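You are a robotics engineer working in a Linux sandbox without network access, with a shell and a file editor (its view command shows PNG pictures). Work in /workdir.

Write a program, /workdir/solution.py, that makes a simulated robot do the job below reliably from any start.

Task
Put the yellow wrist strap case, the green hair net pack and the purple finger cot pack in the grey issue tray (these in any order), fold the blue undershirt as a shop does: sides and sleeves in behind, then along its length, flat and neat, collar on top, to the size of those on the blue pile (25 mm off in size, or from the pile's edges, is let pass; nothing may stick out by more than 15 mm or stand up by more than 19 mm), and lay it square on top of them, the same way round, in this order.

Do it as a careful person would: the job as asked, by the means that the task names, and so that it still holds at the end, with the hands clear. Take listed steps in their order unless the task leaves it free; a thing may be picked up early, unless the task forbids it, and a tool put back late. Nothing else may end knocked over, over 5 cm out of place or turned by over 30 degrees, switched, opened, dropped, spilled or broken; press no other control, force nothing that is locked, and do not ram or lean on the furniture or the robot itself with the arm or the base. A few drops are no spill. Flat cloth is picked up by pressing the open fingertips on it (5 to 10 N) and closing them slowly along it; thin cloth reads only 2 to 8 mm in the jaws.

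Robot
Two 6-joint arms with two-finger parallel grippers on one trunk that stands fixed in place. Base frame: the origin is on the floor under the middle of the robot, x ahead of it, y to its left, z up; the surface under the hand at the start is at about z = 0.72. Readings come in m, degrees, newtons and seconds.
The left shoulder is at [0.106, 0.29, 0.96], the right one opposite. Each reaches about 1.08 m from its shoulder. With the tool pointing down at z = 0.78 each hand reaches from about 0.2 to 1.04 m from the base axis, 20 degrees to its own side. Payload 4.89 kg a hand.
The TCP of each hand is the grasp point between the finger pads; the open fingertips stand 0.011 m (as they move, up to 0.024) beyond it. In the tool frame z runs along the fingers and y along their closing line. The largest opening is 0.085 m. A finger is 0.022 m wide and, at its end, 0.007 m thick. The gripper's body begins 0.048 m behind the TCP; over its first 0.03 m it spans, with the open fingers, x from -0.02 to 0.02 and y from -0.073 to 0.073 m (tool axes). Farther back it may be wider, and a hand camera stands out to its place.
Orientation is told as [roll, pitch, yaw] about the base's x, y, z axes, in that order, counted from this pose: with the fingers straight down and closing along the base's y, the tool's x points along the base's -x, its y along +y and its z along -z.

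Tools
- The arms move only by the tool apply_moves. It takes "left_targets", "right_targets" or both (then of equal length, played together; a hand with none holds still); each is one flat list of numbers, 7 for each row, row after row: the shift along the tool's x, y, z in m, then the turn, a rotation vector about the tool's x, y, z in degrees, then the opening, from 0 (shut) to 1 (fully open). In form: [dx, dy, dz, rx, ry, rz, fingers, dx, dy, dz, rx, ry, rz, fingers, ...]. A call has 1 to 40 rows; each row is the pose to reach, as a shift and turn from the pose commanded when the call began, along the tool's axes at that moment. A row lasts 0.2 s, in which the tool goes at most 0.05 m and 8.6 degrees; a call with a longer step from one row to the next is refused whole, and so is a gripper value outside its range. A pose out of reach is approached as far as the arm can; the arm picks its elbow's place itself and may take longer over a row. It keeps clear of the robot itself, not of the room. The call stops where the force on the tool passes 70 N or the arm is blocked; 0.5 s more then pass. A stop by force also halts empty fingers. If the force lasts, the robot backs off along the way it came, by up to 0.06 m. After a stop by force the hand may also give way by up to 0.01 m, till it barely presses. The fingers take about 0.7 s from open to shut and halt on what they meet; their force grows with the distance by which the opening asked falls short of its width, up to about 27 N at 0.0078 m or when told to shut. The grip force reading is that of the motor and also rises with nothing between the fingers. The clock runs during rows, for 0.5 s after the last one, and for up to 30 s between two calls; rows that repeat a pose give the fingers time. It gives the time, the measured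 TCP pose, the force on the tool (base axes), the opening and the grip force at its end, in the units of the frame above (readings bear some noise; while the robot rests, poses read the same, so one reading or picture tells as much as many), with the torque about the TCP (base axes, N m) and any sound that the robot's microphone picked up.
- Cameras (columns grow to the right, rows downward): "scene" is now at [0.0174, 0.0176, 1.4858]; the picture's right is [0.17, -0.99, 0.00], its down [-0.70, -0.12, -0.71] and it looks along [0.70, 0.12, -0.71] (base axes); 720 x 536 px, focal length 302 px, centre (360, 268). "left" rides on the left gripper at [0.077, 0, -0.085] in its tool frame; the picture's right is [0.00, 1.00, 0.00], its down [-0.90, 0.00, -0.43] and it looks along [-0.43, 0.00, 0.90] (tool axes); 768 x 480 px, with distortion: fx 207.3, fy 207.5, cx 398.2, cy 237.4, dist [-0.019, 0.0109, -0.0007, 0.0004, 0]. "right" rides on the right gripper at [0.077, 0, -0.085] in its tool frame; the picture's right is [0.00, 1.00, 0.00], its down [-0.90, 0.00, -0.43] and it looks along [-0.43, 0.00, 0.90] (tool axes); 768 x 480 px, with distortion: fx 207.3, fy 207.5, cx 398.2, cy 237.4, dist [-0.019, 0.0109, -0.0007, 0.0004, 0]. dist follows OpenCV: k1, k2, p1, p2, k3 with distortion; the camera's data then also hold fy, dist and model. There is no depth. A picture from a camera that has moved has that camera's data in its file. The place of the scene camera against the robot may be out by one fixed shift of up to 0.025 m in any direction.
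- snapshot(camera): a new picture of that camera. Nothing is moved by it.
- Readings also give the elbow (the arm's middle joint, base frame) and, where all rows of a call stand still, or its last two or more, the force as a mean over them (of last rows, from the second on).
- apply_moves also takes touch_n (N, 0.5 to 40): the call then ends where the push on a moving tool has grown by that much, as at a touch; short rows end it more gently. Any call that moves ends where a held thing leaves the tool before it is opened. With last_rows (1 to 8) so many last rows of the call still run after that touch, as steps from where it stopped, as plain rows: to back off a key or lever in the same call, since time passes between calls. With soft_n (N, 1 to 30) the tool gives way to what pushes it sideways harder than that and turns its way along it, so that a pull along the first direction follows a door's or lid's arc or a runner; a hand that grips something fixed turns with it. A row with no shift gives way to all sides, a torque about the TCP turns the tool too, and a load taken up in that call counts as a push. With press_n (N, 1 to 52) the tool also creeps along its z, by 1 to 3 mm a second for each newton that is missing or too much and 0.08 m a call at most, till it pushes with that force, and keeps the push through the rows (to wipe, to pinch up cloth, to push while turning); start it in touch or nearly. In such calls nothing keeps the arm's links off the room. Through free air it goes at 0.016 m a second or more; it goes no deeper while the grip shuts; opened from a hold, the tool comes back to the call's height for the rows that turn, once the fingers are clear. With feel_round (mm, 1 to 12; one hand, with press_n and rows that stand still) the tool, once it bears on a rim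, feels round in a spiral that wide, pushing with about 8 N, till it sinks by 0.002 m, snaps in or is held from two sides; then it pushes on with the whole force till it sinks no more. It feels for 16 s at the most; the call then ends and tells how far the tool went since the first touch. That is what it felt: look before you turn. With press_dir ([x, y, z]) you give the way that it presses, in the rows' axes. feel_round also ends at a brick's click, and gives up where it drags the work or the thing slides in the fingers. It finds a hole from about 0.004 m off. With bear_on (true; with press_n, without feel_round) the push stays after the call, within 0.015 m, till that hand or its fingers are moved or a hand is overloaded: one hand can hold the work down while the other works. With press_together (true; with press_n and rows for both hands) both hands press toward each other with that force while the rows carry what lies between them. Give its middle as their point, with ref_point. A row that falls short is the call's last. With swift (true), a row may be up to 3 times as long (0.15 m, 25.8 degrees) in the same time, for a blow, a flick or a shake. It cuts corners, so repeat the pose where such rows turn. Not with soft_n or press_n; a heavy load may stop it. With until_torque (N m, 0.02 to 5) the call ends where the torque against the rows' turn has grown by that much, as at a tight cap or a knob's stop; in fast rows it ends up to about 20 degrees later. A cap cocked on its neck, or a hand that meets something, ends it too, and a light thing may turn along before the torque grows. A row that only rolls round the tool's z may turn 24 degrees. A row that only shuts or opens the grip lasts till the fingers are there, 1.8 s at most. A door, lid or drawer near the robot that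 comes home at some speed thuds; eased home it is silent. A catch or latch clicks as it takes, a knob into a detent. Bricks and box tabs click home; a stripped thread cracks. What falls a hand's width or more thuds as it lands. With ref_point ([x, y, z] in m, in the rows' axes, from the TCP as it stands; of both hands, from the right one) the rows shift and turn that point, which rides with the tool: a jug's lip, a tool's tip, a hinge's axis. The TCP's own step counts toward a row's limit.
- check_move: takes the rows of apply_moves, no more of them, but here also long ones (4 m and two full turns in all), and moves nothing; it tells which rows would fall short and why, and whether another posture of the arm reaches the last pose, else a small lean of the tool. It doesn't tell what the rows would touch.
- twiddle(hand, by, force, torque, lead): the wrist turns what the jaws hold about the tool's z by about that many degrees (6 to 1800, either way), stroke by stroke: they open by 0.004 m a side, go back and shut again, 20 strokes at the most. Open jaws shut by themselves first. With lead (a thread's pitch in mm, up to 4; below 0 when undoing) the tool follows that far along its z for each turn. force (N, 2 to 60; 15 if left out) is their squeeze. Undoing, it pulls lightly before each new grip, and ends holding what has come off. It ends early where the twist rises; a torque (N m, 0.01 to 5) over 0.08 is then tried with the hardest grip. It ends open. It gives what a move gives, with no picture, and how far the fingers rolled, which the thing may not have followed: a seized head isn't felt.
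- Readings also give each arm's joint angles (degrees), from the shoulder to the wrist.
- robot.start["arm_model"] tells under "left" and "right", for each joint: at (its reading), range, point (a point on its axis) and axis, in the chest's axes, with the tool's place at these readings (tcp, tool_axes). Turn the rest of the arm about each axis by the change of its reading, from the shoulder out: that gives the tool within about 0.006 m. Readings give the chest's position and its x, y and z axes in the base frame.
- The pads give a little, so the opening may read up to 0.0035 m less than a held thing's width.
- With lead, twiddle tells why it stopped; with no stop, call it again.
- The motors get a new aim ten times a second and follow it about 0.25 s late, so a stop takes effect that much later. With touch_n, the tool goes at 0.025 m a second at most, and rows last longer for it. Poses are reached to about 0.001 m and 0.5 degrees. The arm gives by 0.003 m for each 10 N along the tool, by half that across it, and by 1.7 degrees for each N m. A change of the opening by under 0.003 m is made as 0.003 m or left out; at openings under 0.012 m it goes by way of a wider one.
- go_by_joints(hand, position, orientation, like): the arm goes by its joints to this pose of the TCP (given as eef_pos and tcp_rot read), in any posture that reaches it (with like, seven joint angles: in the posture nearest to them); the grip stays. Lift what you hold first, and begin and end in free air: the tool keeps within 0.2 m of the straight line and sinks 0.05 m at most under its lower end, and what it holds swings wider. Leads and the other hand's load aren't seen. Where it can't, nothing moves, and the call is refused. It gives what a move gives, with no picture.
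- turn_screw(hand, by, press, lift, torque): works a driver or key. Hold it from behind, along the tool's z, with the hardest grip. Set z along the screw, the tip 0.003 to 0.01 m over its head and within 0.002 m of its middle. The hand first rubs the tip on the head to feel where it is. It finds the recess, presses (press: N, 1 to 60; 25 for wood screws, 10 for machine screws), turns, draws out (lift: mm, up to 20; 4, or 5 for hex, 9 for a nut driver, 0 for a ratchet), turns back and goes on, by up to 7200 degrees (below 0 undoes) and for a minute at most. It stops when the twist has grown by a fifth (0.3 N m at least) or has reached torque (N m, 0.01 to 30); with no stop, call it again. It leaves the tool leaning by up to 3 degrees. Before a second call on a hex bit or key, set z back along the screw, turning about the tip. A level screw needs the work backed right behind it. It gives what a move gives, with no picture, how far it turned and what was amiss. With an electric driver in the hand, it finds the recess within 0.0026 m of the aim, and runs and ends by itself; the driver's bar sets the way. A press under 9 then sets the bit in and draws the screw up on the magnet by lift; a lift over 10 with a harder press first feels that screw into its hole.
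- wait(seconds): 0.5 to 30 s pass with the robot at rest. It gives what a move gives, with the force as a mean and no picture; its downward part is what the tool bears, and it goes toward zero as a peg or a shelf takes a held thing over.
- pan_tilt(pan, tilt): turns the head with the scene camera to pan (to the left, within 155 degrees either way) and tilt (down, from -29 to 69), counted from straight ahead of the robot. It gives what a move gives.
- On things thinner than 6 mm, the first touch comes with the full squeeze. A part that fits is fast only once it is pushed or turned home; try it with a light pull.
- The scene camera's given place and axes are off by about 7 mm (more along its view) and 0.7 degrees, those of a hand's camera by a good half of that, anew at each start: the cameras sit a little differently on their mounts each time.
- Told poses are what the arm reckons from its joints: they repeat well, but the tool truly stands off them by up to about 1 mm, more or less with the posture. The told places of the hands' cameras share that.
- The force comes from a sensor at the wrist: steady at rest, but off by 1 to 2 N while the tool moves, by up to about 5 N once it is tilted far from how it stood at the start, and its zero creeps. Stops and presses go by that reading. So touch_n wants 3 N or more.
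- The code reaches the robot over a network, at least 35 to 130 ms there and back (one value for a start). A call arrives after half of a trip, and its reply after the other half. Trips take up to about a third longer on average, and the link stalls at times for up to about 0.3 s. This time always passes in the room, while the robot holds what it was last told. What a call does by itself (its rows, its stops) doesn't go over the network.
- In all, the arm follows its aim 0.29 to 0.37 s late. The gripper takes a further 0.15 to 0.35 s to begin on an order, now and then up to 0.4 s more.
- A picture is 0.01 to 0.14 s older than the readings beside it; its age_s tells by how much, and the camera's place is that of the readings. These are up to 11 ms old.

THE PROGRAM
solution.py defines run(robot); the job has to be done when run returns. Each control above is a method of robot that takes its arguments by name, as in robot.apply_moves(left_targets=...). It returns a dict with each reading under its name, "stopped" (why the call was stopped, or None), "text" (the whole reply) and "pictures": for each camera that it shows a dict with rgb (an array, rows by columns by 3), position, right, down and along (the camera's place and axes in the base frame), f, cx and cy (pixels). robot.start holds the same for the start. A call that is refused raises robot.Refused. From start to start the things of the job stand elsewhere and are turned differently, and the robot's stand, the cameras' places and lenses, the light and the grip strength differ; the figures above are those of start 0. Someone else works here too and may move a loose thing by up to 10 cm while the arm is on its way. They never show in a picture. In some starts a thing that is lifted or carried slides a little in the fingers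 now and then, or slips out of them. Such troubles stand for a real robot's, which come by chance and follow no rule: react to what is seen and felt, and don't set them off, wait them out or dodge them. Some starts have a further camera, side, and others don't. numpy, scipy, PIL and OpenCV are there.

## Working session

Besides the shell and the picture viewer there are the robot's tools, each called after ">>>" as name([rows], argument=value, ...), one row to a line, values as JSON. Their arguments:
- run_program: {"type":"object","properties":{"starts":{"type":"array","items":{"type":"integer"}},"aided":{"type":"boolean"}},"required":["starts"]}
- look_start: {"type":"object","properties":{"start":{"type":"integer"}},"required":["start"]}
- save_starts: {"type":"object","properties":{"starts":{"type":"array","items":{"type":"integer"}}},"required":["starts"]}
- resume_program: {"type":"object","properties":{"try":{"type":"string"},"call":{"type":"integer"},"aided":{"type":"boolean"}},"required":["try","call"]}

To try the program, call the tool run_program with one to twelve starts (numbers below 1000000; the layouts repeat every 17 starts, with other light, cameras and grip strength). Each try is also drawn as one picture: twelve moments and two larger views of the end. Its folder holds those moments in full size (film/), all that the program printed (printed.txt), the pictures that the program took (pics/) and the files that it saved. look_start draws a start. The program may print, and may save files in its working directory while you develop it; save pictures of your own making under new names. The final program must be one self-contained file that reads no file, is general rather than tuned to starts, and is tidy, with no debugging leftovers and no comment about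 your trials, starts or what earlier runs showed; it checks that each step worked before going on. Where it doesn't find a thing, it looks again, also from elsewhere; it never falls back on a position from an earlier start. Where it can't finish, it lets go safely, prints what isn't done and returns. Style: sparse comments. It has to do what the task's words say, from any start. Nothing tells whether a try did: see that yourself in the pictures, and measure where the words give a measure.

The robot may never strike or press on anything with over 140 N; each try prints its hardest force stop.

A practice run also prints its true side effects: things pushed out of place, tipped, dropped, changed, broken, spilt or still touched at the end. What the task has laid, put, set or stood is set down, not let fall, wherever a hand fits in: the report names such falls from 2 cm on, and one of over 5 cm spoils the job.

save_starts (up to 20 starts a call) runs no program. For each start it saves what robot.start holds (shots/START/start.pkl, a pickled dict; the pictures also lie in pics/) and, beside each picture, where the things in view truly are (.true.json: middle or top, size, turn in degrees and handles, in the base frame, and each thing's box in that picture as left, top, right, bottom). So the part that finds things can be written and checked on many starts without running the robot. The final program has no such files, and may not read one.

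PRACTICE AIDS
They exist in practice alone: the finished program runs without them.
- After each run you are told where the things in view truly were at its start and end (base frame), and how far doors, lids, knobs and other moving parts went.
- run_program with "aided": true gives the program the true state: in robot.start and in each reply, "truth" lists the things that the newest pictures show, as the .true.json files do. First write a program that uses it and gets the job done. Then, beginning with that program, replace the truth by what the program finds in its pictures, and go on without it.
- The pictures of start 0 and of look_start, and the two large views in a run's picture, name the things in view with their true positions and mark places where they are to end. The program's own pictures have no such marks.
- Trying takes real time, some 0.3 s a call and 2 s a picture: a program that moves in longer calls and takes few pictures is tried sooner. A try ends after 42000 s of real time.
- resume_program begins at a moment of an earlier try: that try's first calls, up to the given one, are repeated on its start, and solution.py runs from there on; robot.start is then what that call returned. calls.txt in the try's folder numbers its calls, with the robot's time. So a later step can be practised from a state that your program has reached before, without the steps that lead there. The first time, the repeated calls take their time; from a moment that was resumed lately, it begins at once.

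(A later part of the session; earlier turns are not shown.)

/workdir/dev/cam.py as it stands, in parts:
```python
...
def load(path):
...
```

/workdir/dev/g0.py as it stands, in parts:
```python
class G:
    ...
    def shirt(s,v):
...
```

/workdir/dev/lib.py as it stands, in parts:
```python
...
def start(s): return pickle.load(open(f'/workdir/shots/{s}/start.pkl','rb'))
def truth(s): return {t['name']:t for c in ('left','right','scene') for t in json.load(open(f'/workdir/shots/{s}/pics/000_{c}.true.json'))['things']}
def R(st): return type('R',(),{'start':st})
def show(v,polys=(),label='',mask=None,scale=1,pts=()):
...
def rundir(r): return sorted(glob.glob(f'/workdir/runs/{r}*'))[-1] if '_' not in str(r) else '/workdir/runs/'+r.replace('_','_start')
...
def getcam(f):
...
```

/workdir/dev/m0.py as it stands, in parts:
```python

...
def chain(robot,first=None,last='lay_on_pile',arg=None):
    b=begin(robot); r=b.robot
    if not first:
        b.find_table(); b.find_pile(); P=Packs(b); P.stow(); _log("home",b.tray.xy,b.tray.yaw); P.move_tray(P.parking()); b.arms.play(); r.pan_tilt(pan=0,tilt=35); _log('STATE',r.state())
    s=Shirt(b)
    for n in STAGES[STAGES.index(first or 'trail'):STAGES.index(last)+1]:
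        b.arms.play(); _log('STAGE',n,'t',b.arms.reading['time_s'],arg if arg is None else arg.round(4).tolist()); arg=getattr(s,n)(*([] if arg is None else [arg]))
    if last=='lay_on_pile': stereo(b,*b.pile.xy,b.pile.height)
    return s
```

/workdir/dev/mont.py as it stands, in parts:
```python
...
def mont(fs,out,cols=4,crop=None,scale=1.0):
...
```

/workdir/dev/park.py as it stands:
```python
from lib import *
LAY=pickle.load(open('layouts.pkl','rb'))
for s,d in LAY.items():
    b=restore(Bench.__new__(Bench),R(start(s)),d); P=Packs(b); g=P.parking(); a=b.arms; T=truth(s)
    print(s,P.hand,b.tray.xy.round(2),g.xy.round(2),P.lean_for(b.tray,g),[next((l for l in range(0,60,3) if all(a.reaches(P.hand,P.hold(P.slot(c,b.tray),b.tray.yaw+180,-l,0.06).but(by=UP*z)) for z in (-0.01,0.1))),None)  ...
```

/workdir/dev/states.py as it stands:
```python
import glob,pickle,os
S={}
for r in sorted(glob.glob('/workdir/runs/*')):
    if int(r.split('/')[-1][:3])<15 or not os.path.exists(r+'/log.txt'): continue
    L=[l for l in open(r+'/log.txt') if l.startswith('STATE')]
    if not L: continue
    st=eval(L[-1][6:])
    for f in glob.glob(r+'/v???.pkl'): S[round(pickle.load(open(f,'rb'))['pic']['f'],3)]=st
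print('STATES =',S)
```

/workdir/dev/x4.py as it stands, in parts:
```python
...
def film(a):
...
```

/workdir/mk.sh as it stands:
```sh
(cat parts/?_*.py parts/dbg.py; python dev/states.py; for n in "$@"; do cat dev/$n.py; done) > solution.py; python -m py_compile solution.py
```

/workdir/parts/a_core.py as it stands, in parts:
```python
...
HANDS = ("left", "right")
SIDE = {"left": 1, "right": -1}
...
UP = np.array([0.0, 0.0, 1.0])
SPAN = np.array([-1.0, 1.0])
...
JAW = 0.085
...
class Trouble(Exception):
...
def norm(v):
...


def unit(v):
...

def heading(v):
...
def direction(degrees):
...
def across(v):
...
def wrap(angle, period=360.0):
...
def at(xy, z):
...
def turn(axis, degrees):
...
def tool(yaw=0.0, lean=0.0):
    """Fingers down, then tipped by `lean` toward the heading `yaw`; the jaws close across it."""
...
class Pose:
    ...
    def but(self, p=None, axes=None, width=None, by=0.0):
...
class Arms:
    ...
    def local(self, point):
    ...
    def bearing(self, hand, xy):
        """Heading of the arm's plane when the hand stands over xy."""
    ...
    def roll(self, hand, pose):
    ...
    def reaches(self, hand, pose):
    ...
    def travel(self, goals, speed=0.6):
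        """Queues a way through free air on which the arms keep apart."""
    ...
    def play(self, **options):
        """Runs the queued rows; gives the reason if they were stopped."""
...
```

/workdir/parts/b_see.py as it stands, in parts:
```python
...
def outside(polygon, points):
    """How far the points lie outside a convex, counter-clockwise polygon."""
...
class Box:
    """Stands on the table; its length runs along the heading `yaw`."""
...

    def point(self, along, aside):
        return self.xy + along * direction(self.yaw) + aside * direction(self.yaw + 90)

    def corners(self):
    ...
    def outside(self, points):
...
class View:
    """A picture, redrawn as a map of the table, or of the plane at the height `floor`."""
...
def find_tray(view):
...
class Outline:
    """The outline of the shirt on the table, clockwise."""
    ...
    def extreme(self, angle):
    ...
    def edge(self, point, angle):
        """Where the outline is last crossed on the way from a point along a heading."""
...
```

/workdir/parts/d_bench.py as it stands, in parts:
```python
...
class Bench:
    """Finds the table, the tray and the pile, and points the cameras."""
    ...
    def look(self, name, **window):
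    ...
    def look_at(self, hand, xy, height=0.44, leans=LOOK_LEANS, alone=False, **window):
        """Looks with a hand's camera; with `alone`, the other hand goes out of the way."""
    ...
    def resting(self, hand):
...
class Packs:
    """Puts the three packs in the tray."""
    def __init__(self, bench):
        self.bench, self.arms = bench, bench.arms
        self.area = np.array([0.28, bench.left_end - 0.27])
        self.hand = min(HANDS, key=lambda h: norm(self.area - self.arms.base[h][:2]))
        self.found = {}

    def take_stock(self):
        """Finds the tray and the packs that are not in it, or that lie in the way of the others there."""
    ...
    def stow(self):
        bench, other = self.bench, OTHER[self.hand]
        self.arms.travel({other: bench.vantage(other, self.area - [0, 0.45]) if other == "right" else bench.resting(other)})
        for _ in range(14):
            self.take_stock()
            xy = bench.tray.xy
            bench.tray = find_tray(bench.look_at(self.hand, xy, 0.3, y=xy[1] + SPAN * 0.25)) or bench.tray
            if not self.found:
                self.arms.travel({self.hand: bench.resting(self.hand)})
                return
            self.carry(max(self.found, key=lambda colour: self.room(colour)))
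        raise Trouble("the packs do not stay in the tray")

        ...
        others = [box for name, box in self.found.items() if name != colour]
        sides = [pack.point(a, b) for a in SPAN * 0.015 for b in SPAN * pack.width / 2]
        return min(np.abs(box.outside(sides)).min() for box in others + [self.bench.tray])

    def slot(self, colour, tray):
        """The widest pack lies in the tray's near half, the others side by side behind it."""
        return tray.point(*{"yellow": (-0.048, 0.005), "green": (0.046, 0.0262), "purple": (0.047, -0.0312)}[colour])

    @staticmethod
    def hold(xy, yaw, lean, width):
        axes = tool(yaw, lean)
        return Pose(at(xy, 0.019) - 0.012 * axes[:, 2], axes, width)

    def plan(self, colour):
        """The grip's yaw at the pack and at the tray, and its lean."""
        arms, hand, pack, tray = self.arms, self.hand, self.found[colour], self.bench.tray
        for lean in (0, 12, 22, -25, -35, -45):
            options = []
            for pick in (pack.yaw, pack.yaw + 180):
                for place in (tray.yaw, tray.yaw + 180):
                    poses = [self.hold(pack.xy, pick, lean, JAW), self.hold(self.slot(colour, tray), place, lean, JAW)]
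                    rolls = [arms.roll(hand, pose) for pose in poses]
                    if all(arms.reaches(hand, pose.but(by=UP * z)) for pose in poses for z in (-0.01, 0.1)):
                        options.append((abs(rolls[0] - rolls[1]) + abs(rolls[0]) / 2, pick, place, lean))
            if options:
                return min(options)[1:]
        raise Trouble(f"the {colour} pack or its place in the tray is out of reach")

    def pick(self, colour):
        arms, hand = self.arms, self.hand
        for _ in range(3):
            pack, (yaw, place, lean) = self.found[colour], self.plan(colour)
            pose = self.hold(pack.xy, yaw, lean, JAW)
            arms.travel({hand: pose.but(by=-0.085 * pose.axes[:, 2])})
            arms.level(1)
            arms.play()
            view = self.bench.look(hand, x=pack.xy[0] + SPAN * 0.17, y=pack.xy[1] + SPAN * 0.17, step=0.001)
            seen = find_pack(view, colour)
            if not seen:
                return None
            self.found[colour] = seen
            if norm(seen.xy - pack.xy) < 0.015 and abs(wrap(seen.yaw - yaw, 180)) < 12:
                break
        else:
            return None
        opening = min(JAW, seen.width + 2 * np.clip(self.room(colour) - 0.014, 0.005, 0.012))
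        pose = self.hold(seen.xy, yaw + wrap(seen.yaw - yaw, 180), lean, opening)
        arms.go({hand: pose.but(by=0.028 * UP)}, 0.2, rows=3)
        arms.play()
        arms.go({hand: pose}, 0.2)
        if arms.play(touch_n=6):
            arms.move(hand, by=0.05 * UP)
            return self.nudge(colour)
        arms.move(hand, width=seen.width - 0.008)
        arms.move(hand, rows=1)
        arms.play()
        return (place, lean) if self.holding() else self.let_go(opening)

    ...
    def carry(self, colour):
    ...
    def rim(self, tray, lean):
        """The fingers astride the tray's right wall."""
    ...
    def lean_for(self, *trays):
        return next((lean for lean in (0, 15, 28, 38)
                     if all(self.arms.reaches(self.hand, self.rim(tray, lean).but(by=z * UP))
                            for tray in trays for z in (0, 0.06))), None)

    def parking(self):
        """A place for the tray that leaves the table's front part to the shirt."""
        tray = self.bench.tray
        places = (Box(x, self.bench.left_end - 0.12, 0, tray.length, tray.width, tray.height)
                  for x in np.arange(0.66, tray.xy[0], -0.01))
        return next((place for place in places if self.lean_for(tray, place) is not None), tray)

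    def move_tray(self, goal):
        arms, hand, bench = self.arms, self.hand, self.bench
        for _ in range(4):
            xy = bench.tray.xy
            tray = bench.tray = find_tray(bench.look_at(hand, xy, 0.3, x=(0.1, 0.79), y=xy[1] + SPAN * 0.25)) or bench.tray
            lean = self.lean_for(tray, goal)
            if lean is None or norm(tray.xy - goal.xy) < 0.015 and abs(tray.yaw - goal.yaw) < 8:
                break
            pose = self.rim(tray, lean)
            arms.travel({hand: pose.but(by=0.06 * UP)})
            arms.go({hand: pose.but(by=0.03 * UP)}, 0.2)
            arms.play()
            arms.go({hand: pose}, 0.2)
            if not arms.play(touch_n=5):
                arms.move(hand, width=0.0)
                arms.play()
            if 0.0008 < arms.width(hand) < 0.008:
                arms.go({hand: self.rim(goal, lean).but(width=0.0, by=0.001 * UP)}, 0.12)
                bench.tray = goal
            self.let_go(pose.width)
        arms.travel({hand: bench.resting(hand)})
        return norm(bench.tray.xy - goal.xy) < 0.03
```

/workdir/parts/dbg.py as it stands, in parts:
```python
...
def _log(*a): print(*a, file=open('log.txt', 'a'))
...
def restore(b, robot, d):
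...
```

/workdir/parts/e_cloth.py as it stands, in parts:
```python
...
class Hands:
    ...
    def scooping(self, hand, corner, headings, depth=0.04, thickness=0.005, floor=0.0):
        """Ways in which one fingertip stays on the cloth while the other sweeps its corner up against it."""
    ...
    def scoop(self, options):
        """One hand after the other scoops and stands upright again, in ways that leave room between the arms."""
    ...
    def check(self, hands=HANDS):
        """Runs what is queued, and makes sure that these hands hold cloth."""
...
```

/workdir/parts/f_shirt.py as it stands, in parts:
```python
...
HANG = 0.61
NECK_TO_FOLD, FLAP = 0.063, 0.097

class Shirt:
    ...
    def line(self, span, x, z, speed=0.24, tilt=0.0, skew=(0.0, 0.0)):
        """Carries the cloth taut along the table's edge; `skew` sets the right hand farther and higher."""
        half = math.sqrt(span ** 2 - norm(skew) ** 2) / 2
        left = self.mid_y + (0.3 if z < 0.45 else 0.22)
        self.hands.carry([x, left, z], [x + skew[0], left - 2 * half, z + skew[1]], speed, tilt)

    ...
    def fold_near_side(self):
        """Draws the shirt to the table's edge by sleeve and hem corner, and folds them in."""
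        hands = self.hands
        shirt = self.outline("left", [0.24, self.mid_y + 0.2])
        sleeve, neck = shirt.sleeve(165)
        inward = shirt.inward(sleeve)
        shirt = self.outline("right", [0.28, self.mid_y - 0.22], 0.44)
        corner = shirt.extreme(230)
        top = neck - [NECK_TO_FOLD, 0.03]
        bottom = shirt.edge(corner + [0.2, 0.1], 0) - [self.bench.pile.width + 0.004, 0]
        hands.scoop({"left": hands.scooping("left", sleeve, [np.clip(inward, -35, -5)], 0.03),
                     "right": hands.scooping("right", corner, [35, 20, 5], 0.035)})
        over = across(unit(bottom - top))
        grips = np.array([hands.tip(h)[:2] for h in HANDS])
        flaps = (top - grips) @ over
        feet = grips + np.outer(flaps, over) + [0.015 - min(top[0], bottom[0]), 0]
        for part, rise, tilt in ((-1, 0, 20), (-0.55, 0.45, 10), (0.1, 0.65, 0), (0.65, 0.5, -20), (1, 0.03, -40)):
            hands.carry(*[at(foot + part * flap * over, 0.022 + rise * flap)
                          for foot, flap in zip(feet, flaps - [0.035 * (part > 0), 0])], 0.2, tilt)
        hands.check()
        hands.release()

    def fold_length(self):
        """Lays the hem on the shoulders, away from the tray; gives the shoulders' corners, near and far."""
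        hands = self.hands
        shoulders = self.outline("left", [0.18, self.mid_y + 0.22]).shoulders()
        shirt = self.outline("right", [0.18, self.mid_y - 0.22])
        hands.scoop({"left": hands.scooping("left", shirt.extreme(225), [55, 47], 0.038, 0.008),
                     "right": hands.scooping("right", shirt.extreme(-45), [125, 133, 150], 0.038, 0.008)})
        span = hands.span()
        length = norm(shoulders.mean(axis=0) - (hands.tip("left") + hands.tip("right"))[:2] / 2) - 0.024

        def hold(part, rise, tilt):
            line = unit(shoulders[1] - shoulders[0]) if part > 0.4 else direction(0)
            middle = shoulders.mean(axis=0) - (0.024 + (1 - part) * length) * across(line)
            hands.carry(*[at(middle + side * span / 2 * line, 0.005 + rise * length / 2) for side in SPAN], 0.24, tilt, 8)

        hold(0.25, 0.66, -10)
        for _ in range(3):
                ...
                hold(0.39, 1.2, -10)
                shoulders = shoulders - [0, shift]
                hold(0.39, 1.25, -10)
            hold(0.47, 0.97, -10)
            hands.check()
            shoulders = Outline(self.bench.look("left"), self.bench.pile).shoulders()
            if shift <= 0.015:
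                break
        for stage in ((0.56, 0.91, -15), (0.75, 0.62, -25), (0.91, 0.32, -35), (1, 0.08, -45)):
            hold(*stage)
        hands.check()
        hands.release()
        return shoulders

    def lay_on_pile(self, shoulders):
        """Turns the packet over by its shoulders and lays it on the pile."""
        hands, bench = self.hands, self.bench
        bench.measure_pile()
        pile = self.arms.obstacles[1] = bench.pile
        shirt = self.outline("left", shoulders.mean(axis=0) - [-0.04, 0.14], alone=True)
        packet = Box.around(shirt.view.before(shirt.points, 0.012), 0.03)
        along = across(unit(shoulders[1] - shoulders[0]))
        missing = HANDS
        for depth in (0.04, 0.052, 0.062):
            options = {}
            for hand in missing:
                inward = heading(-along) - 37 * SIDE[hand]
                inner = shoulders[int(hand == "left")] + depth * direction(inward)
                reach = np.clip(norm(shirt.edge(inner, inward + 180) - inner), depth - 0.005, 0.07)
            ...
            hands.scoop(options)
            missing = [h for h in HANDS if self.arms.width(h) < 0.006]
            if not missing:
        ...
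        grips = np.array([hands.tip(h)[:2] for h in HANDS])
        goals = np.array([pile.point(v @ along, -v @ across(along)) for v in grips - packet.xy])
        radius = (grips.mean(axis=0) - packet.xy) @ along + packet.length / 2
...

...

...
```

```bash
cd /workdir/dev; sed -i "s/t\['top'\]/t.get('top') or t['centre']/" park.py; python park.py
```

```text
0 left [0.49 0.24] [0.62 0.45] 38 [15, 36, None] [[0.3, 0.35], [0.2, 0.37], [0.1, 0.39]]
1 left [0.45 0.36] [0.66 0.45] 38 [0, 9, 6] [[0.27, 0.34], [0.17, 0.24], [0.08, 0.37]]
2 left [0.37 0.46] [0.61 0.5 ] 38 [3, None, None] [[0.26, 0.26], [0.16, 0.37], [0.09, 0.32]]
3 left [0.49 0.28] [0.66 0.43] 38 [0, 24, 18] [[0.29, 0.23], [0.14, 0.39], [0.1, 0.24]]
4 left [0.43 0.4 ] [0.66 0.51] 28 [0, 0, 0] [[0.22, 0.43], [0.11, 0.37], [0.03, 0.37]]
5 left [0.44 0.27] [0.66 0.5 ] 28 [None, None, None] [[0.28, 0.42], [0.19, 0.28], [0.04, 0.32]]
6 left [0.45 0.41] [0.66 0.5 ] 28 [0, 0, 0] [[0.21, 0.3], [0.07, 0.32], [0.05, 0.43]]
7 left [0.37 0.27] [0.66 0.45] 38 [None, None, None] [[0.21, 0.28], [0.14, 0.29], [0.15, 0.42]]
8 left [0.44 0.36] [0.66 0.51] 28 [0, 0, 0] [[0.26, 0.34], [0.08, 0.3], [0.15, 0.35]]
9 left [0.39 0.33] [0.66 0.45] 38 [0, 0, 0] [[0.2, 0.24], [0.18, 0.38], [0.09, 0.34]]
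10 left [0.44 0.41] [0.66 0.5 ] 28 [0, 0, 0] [[0.21, 0.34], [0.13, 0.38], [0.05, 0.42]]
11 left [0.49 0.35] [0.66 0.5 ] 28 [None, None, None] [[0.16, 0.29], [0.17, 0.43], [0.08, 0.42]]
12 left [0.38 0.33] [0.66 0.43] 38 [None, None, None] [[0.13, 0.24], [0.19, 0.37], [0.06, 0.37]]
13 right [0.42 0.27] [0.66 0.45] 15 [None, None, None] [[0.24, 0.34], [0.15, 0.35], [0.06, 0.28]]
14 right [0.38 0.33] [0.58 0.5 ] 38 [0, 0, 0] [[0.13, 0.27], [0.16, 0.44], [0.06, 0.37]]
15 left [0.42 0.38] [0.66 0.56] 28 [0, 0, 0] [[0.23, 0.4], [0.14, 0.46], [0.06, 0.41]]
16 left [0.38 0.36] [0.66 0.54] 28 [None, None, None] [[0.25, 0.5], [0.1, 0.35], [0.14, 0.51]]
```

```bash
cd /workdir; cat > dev/ed.py <<'E'
def sub(f,a,b):
    f='/workdir/'+f; s=open(f).read(); assert s.count(a)==1,(f,a,s.count(a)); open(f,'w').write(s.replace(a,b))
def cut(f,a,b,new):
    """replaces from a up to (not including) b"""
    f='/workdir/'+f; s=open(f).read(); assert s.count(a)==1,(f,a,s.count(a)); i=s.index(a); j=s.index(b,i+1) if b else len(s); open(f,'w').write(s[:i]+new+s[j:])
E
cd dev; python - <<'E'
from ed import *
B='parts/d_bench.py'
sub('parts/b_see.py','''    def point(self, along, aside):''','''    def placed(self, xy, yaw):
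        return Box(*xy, yaw, self.length, self.width, self.height)

    def point(self, along, aside):''')
sub(B,'''        self.found = {}

    def take_stock''','''        self.found, self.home = {}, None

    def take_stock''')
cut(B,'''            xy = bench.tray.xy
            bench.tray = find_tray(bench.look_at(self.hand, xy, 0.3, y=xy[1]''','''        raise Trouble("the packs do not stay''','''            if not self.found:
                return
            if self.loadable(self.measure_tray()) or self.home or not self.bring_tray_near():
                self.carry(max(self.found, key=self.room))
''')
cut(B,'    def parking(self):','            lean = self.lean_for(tray, goal)','''    def loadable(self, tray):
        return all(self.arms.reaches(self.hand, self.hold(self.slot(colour, tray), tray.yaw, 22, JAW).but(by=z * UP))
                   for colour in PACKS for z in (-0.01, 0.1))

    def bring_tray_near(self):
        tray = self.bench.tray
        spots = sorted(itertools.product(np.arange(0.3, 0.55, 0.01), self.bench.left_end - np.arange(0.14, 0.35, 0.02)),
                       key=lambda xy: norm(xy - tray.xy))
        for place in (tray.placed(xy, self.arms.bearing(self.hand, xy)) for xy in spots):
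            clear = all(place.outside(pack.corners()).min() > 0.03 for pack in self.found.values())
            if clear and self.loadable(place.placed(place.point(0.015, 0), place.yaw)):
                return self.move_tray(place)
        return False

    def parking(self):
        """A place for the tray that leaves the table's front part to the shirt."""
        tray = self.bench.tray
        places = (tray.placed([x, self.bench.left_end - 0.12], 0) for x in np.arange(0.66, tray.xy[0], -0.01))
        return next((place for place in places if self.lean_for(tray, place) is not None), tray)

    def measure_tray(self):
        bench, xy = self.bench, self.bench.tray.xy
        bench.tray = find_tray(bench.look_at(self.hand, xy, 0.3, x=(0.1, 0.79), y=xy[1] + SPAN * 0.25)) or bench.tray
        return bench.tray

    def move_tray(self, goal):
        arms, hand, bench = self.arms, self.hand, self.bench
        for _ in range(4):
            tray = self.measure_tray()
''')
sub(B,'''                bench.tray = goal
''','''                self.home, bench.tray = self.home or tray, goal
''')
sub(B,'''        arms.travel({hand: bench.resting(hand)})
        return norm''','''        return norm''')
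S='parts/f_shirt.py'
sub(S,"left = self.mid_y + (0.3 if z < 0.45 else 0.22)","left = self.mid_y + 0.3 if z < 0.45 else min(self.mid_y + 0.22, self.bench.left_end - 0.27)")
cut(S,'''        for _ in range(3):
            room =''','''        for stage in ((0.56''','''        shift = shoulders[1, 1] - max(self.bench.left_end - 0.45, self.pile_y + 0.36)
        if shift > 0:
            self.shift = -shift
            hold(0.39, 1.2, -10)
            shoulders = shoulders - [0, shift]
            hold(0.39, 1.25, -10)
        hold(0.47, 0.97, -10)
        hands.check()
        shoulders = Outline(self.bench.look("left"), self.bench.pile).shoulders()
''')
sub('dev/m0.py','_log("home",b.tray.xy,b.tray.yaw); P.move_tray(P.parking()); b.arms.play();','P.move_tray(P.parking()); _log("home",P.home.xy,P.home.yaw); b.arms.travel({P.hand:b.resting(P.hand)}); b.arms.play();')
E
python - <<'E'
from lib import *
LAY=pickle.load(open('layouts.pkl','rb'))
print([ (j['range']) for j in start(0)['arm_model']['left']['joints']] if 'joints' in start(0)['arm_model']['left'] else start(0)['arm_model']['left'])
for s,d in LAY.items():
    b=restore(Bench.__new__(Bench),R(start(s)),d); P=Packs(b); T=truth(s); a=b.arms
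    P.found={n:Box(*a.local(t.get('top') or t['centre'])[:2],0,0.08,0.045,0.028) for n,t in T.items() if any(c in n for c in PACKS)}; P.move_tray=lambda p:(p.xy.round(2),round(p.yaw))
    print(s,P.loadable(b.tray) or P.bring_tray_near(),end='; ')
E
time python kin.py '[0,1,2,3,4,5,6,7,8,9,10,11,12,15,16]'
```

```text
{'at': [-19.59, -7.15, 0.0, 115.85, 108.73, 89.98, -19.5], 'range': [[-170.0, 170.0], [-95.0, 112.0], [0.0, 0.0], [2.0, 164.0], [-66.0, 273.0], [-170.0, 170.0], [-175.0, 175.0]], 'point': [[0.06, 0.42, 0.0], [0.1063, 0.29, 0.0], [0.1063, 0.29, 0.0], [0.0125, 0.3957, 0.4217], [0.3623, 0.5202, 0.296], [0.4049, 0.4005, 0.296], [0.4991, 0.434, 0.1961]], 'axis': [[0.0, 0.0, -1.0], [-0.3354, 0.9421, 0.0], [0.0, 0.0, 0.0], [-0.3354, 0.9421, 0.0], [0.3354, -0.9421, 0.0], [0.9421, 0.3354, 0.0005], [-0.0006, 0.0002, 1.0]], 'slides': [False, False, False, False, False, False, False], 'tcp': [0.4992, 0.434, 0.054], 'tool_axes': [[-1.0, -0.0017, -0.0006], [-0.0017, 1.0, -0.0002], [0.0006, -0.0002, -1.0]]}
0 False; 1 True; 2 (array([0.37, 0.44]), 10); 3 (array([0.48, 0.27]), -1); 4 (array([0.43, 0.41]), 9); 5 True; 6 True; 7 True; 8 True; 9 True; 10 True; 11 True; 12 True; 13 True; 14 True; 15 True; 16 True; 0 mid 0.08 t 121.0 cpu 2
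1 mid 0.04 t 121.2 cpu 2
2 mid 0.18 t 121.0 cpu 2
3 mid -0.02 t 120.4 cpu 2
4 mid 0.05 t 120.4 cpu 2
5 mid 0.18 t 121.4 cpu 2
6 mid 0.14 t 120.6 cpu 2
7 mid 0.08 t 121.0 cpu 2
8 mid 0.14 t 121.4 cpu 2
9 mid 0.13 t 121.6 cpu 2
10 mid 0.01 t 121.2 cpu 2
11 mid 0.15 t 121.6 cpu 2
12 mid 0.02 t 121.0 cpu 2
15 mid 0.19 t 121.8 cpu 2
16 mid 0.23 t 121.8 cpu 2
real	0m32.075s
user	0m31.083s
sys	0m1.357s
```

```bash
cd /workdir/dev; python - <<'E'
from ed import *
B='parts/d_bench.py'
cut(B,'''            if self.loadable(self.measure_tray())''','''        raise Trouble("the packs do not stay''','''            self.measure_tray()
            ready = [colour for colour in self.found if self.plan(colour)]
            if ready:
                self.carry(max(ready, key=self.room))
            elif not self.bring_tray_near():
                raise Trouble("a pack or its place in the tray is out of reach")
''')
cut(B,'''    @staticmethod
    def hold''','''    def pick(self''','''    @staticmethod
    def hold(xy, yaw, lean, width, cant=0.0):
        axes = turn(at(direction(yaw), 0), cant) @ tool(yaw, lean)
        return Pose(at(xy, 0.019 + abs(cant) / 4000) - 0.012 * axes[:, 2], axes, width)

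    def within_reach(self, pose):
        return all(self.arms.reaches(self.hand, pose.but(by=UP * z)) for z in (-0.01, 0.1))

    def plan(self, colour):
        """The grip's yaw and cant at the pack, its yaw at the tray and its lean; None if there is none."""
        pack, tray = self.found[colour], self.bench.tray
        for cant, lean in itertools.product((0, 12, -12), (0, 12, -12, 22, -25, -35)):
            options = []
            for pick, place in itertools.product((pack.yaw, pack.yaw + 180), (tray.yaw, tray.yaw + 180)):
                poses = [self.hold(pack.xy, pick, lean, JAW, cant), self.hold(self.slot(colour, tray), place, lean, JAW)]
                rolls = [self.arms.roll(self.hand, pose) for pose in poses]
                if all(map(self.within_reach, poses)):
                    options.append((abs(rolls[0] - rolls[1]) + abs(rolls[0]) / 2, pick, cant, place, lean))
            if options:
                return min(options)[1:]
        return None

''')
sub(B,'''            pack, (yaw, place, lean) = self.found[colour], self.plan(colour)
            pose = self.hold(pack.xy, yaw, lean, JAW)
''','''            pack, plan = self.found[colour], self.plan(colour)
            if not plan:
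                return None
            yaw, cant, place, lean = plan
            pose = self.hold(pack.xy, yaw, lean, JAW, cant)
''')
sub(B,'180), lean, opening)','180), lean, opening, cant)')
cut(B,'    def loadable(self','    def bring_tray_near','')
sub(B,'''            if clear and self.loadable(place.placed(place.point(0.015, 0), place.yaw)):
''','''            slots = [self.slot(colour, place) + 0.015 for colour in PACKS]
            if clear and all(self.within_reach(self.hold(xy, place.yaw, 22, JAW)) for xy in slots):
''')
sub(B,'''                     if all(self.arms.reaches(self.hand, self.rim(tray, lean).but(by=z * UP))
                            for tray in trays for z in (0, 0.06))), None)''','''                     if all(self.arms.reaches(self.hand, self.rim(tray, lean).but(by=z * UP))
                            for tray in trays for z in (0, 0.06))), None)''')
E
cat > park.py <<'E'
from lib import *
LAY=pickle.load(open('layouts.pkl','rb'))
for s,d in LAY.items():
    b=restore(Bench.__new__(Bench),R(start(s)),d); P=Packs(b); T=truth(s); a=b.arms; an=heading(a.frame[:,0])
    P.found={c:Box(*a.local(t.get('top') or t['centre'])[:2],wrap(t['yaw']-an+(90 if t['size'][1]>t['size'][0] else 0),180),0.08,0.045,0.028) for n,t in T.items() for c in PACKS if c in n}; P.move_tray=lambda p:(p.xy.round(2),round(p.yaw))
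    pl={c:P.plan(c) for c in PACKS}; P.found={c:v for c,v in P.found.items() if not pl[c]}
    print(s,[v and np.round(v).astype(int).tolist() for v in pl.values()],P.found and P.bring_tray_near() or '',P.parking().xy.round(2))
E
python park.py
```

```text
0 [[80, 0, 20, 22], None, None] (array([0.43, 0.25]), -2) [0.62 0.45]
1 [[-68, 0, -11, 0], [-82, 0, -11, 12], [77, 0, -11, 12]]  [0.66 0.45]
2 [[54, 0, 2, 0], None, [-74, 0, 2, 12]] (array([0.37, 0.42]), 9) [0.61 0.5 ]
3 [[-64, 0, -34, 0], [266, 0, 146, -25], [254, 0, -34, 22]]  [0.66 0.43]
4 [[96, 0, 147, 0], [89, 0, 147, 0], [80, 0, 147, 0]]  [0.66 0.51]
5 [[-63, 0, 5, 0], [56, 0, 5, 0], [82, 0, 5, 0]]  [0.66 0.5 ]
6 [[-88, 0, 207, 0], [65, 0, 27, 0], [-48, 0, 27, 0]]  [0.66 0.5 ]
7 [[-87, 0, -1, 0], [-87, 0, -1, 0], [77, 0, -1, 12]]  [0.66 0.45]
8 [[84, 0, 27, 0], [91, 0, 27, 0], [-81, 0, 207, 0]]  [0.66 0.51]
9 [[64, 0, 28, 0], [86, 0, 28, 0], [82, 0, 28, 0]]  [0.66 0.45]
10 [[-71, 0, 215, 0], [92, 0, 35, 0], [61, 0, 35, 0]]  [0.66 0.5 ]
11 [[-65, 0, 9, 0], [-50, 0, 9, 12], [109, 0, 9, 12]]  [0.66 0.5 ]
12 [[-90, 0, -4, 0], [66, 0, -4, 0], [86, 0, -4, 0]]  [0.66 0.43]
13 [[97, 0, 35, 0], [79, 0, 35, 0], [90, 0, 35, 0]]  [0.66 0.45]
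14 [[132, 0, 181, 0], [112, 0, 181, 0], [28, 0, 1, 0]]  [0.58 0.5 ]
15 [[-72, 0, 212, 0], [-67, 0, 212, 0], [82, 0, 32, 0]]  [0.66 0.56]
16 [[74, 0, 2, 0], [-64, 0, 2, 0], [-28, 0, 2, 0]]  [0.66 0.54]
```

```bash
cd /workdir/dev; python - <<'E'
from lib import *
ims=[]
for k,x,y in ((35,(-0.03,0.36),(-0.32,0.07)),(38,(-0.03,0.36),(-0.22,0.17)),(39,(-0.03,0.36),(-0.22,0.17)),(42,(0.02,0.44),(-0.66,-0.24))):
    c=getcam(('040_41',k)); v=View(c,x=x,y=y,step=0.0008,floor=0.07 if k==42 else 0.01); ims.append(cv2.resize(show(v,[c.b.pile.corners()] if k==42 else [],c.tag,pts=c.keys),(480,480)))
ims.append(cv2.imread(rundir('040_41')+'/v037.png')); 
mont(ims[:4],'/workdir/v/b.png',4,scale=1); a=cv2.imread('/workdir/v/b.png'); f=cv2.imread(rundir('040_41')+'/film.png'); print(f.shape)
cv2.imwrite('/workdir/v/a.png',a)
E
```

```text
(1000, 1280, 3)
```

View /workdir/v/a.png

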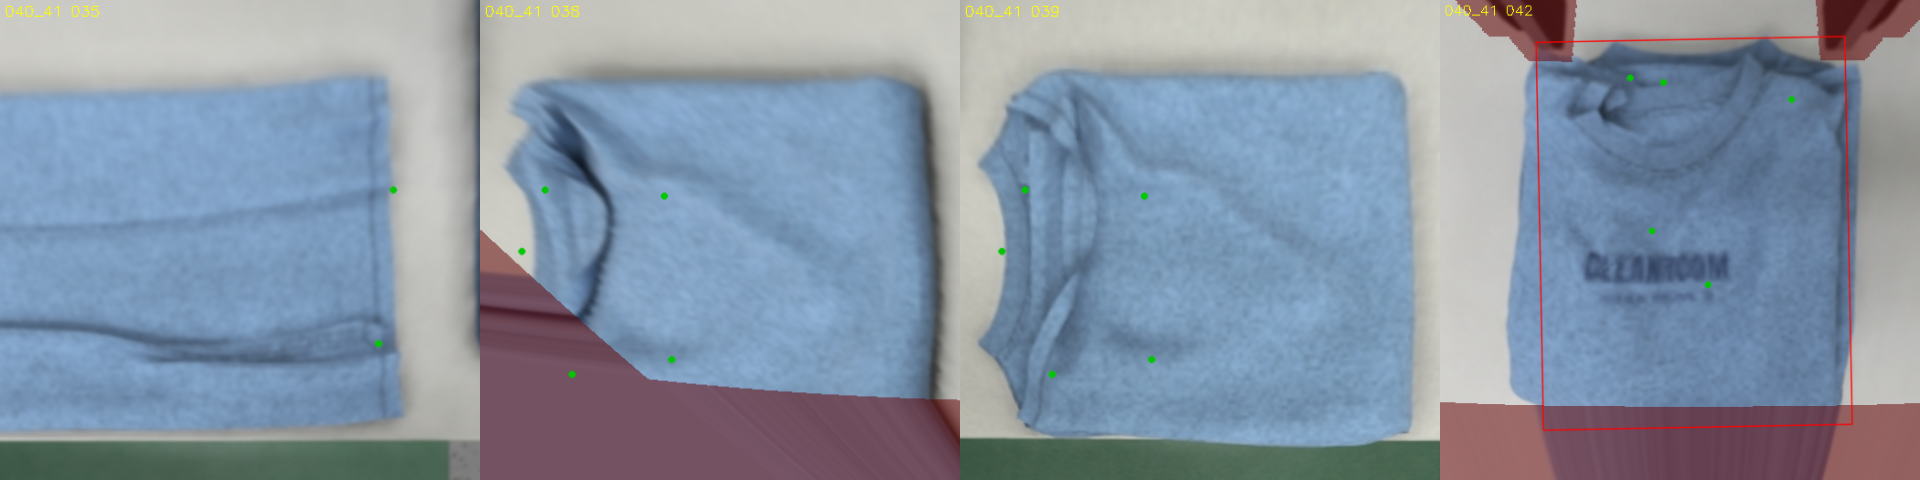

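```bash
cd /workdir/dev; python - <<'E'
from ed import *
S='parts/f_shirt.py'
sub(S,"[self.bench.pile.width + 0.004, 0]","[self.bench.pile.width - 0.012, 0]")
sub(S,"NECK_TO_FOLD, FLAP = 0.063, 0.097","NECK_TO_FOLD, FLAP = 0.058, 0.1")
sub(S,"top = neck - [NECK_TO_FOLD, 0.03]","top = neck - [NECK_TO_FOLD, 0.03]")
sub(S,"[0.015 - min(top[0], bottom[0]), 0]","[0.03 - min(top[0], bottom[0]), 0]")
sub(S,'''        hands.scoop({"left": hands.scooping("left", shirt.extreme(225), [55, 47], 0.038, 0.008),
                     "right": hands.scooping("right", shirt.extreme(-45), [125, 133, 150], 0.038, 0.008)})
        span = hands.span()
''','''        self.take_edge(shirt, {"left": shirt.extreme(225), "right": shirt.extreme(-45)}, HANDS, 0.034, 0.008)
        span = hands.span() + 0.004
''')
sub(S,'''    def fold_length(self):''','''    def take_edge(self, shirt, corners, hands, depth, thickness):
        """Scoops up the edge between two corners, close to them."""
        line, options = unit(corners["right"] - corners["left"]), {}
        for hand in hands:
            inner = corners[hand] + 0.022 * SIDE[hand] * line + depth * across(line)
            reach = np.clip(norm(shirt.edge(inner, heading(line) - 90) - inner), depth - 0.005, 0.07)
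            options[hand] = self.hands.scooping(hand, inner - reach * across(line),
                                                heading(line) + 90 - np.array([0, 15, 30]) * SIDE[hand], reach, thickness)
        self.hands.scoop(options)

    def fold_length(self):''')
cut(S,'''        for depth in (0.04, 0.052''','''            missing = [h''','''        for depth in (0.036, 0.048, 0.06):
            self.take_edge(shirt, dict(zip(HANDS, shoulders[::-1])), missing, depth, 0.014)
''')
sub(S,"pile.point(v @ along, -v @ across(along))","pile.point(v @ along + 0.015, -v @ across(along))")
sub(S,"self.shift = -shift","self.shift = -shift")
E
python kin.py '[0,1,2,3,4,5,6,7,8,9,10,11,12,15,16]'
```

```text
0 mid 0.08 t 121.2 cpu 3
1 mid 0.04 t 120.4 cpu 2
2 mid 0.18 t 120.8 cpu 2
3 mid -0.02 t 120.2 cpu 2
4 mid 0.05 t 119.8 cpu 2
5 mid 0.18 t 120.6 cpu 2
6 mid 0.14 t 120.6 cpu 2
7 mid 0.08 t 120.0 cpu 2
8 mid 0.14 t 120.8 cpu 2
9 mid 0.13 t 120.8 cpu 2
10 mid 0.01 t 120.4 cpu 2
11 mid 0.15 t 121.2 cpu 2
12 mid 0.02 t 120.4 cpu 2
15 mid 0.19 t 121.0 cpu 2
16 mid 0.23 t 121.2 cpu 2
```

```bash
cd /workdir; sh mk.sh m0 m1
```

```text
(no output)
```

>>> run_program(starts=[17,29], aided=true)

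```text
start 17: the program ran to its end; ended at 204 s after 136 calls; force stops 0; side effects: none; picture: runs/041_start17/film.png
truly, at the start (base frame, m): yellow wrist strap case middle [0.855, 0.353, 0.733], turned -100.0 degrees; tray top [1.048, 0.251, 0.724], turned -70.0 degrees; green hair net pack middle [0.752, 0.376, 0.735], turned -115.0 degrees; purple finger cot pack middle [0.655, 0.399, 0.735], turned -97.0 degrees; blue undershirt middle [0.743, -0.088, 0.759], its own corners (two of the hem, then the upper outer ends) [[0.633, -0.015, 0.722], [0.703, -0.058, 0.722], [0.714, -0.151, 0.721], [0.696, 0.049, 0.721]], the middle of its top edge [0.858, -0.127, 0.722], 14% lying open
truly, at the end (base frame, m): yellow wrist strap case middle [1.124, 0.453, 0.737], turned -179.0 degrees; tray top [1.168, 0.448, 0.724], turned -89.0 degrees; green hair net pack middle [1.215, 0.475, 0.739], turned -179.0 degrees; purple finger cot pack middle [1.217, 0.418, 0.739], turned -179.0 degrees; blue undershirt middle [0.83, 0.041, 0.724], its own corners (two of the hem, then the upper outer ends) [[0.831, 0.469, 0.722], [0.773, 0.177, 0.732], [1.022, -0.288, 0.753], [0.54, 0.072, 0.637]], the middle of its top edge [0.713, -0.218, 0.722], 71% lying open; folded blue undershirt middle [0.889, -0.503, 0.769], turned -108.0 degrees; folded blue undershirt middle [0.902, -0.505, 0.749], turned -107.0 degrees; folded blue undershirt middle [0.897, -0.495, 0.729], turned -109.0 degrees
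wall 16:02:08

start 29: the program ran to its end; ended at 241 s after 130 calls; force stops 0; side effects: undershirt is still touched; picture: runs/041_start29/film.png
truly, at the start (base frame, m): yellow wrist strap case middle [0.635, 0.245, 0.733], turned -89.0 degrees; tray top [0.882, 0.333, 0.724], turned -93.0 degrees; green hair net pack middle [0.697, 0.378, 0.735], turned -113.0 degrees; purple finger cot pack middle [0.566, 0.371, 0.735], turned -94.0 degrees; blue undershirt middle [0.706, -0.133, 0.759], its own corners (two of the hem, then the upper outer ends) [[0.585, -0.077, 0.722], [0.661, -0.109, 0.722], [0.686, -0.199, 0.721], [0.638, -0.004, 0.721]], the middle of its top edge [0.825, -0.153, 0.722], 14% lying open
truly, at the end (base frame, m): yellow wrist strap case middle [1.119, 0.462, 0.737], turned 1.0 degrees; tray top [1.165, 0.455, 0.724], turned -90.0 degrees; green hair net pack middle [1.213, 0.483, 0.739], turned -179.0 degrees; purple finger cot pack middle [1.215, 0.424, 0.739], turned 180.0 degrees; blue undershirt middle [0.569, -0.578, 0.88], its own corners (two of the hem, then the upper outer ends) [[0.549, -0.531, 1.046], [0.61, -0.63, 1.018], [0.553, -0.55, 0.913], [0.568, -0.616, 0.884]], the middle of its top edge [0.547, -0.558, 1.026], 7% lying open; folded blue undershirt middle [0.799, -0.564, 0.769], turned -71.0 degrees; folded blue undershirt middle [0.811, -0.569, 0.749], turned -70.0 degrees; folded blue undershirt middle [0.804, -0.563, 0.729], turned -72.0 degrees
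wall 16:02:08
```

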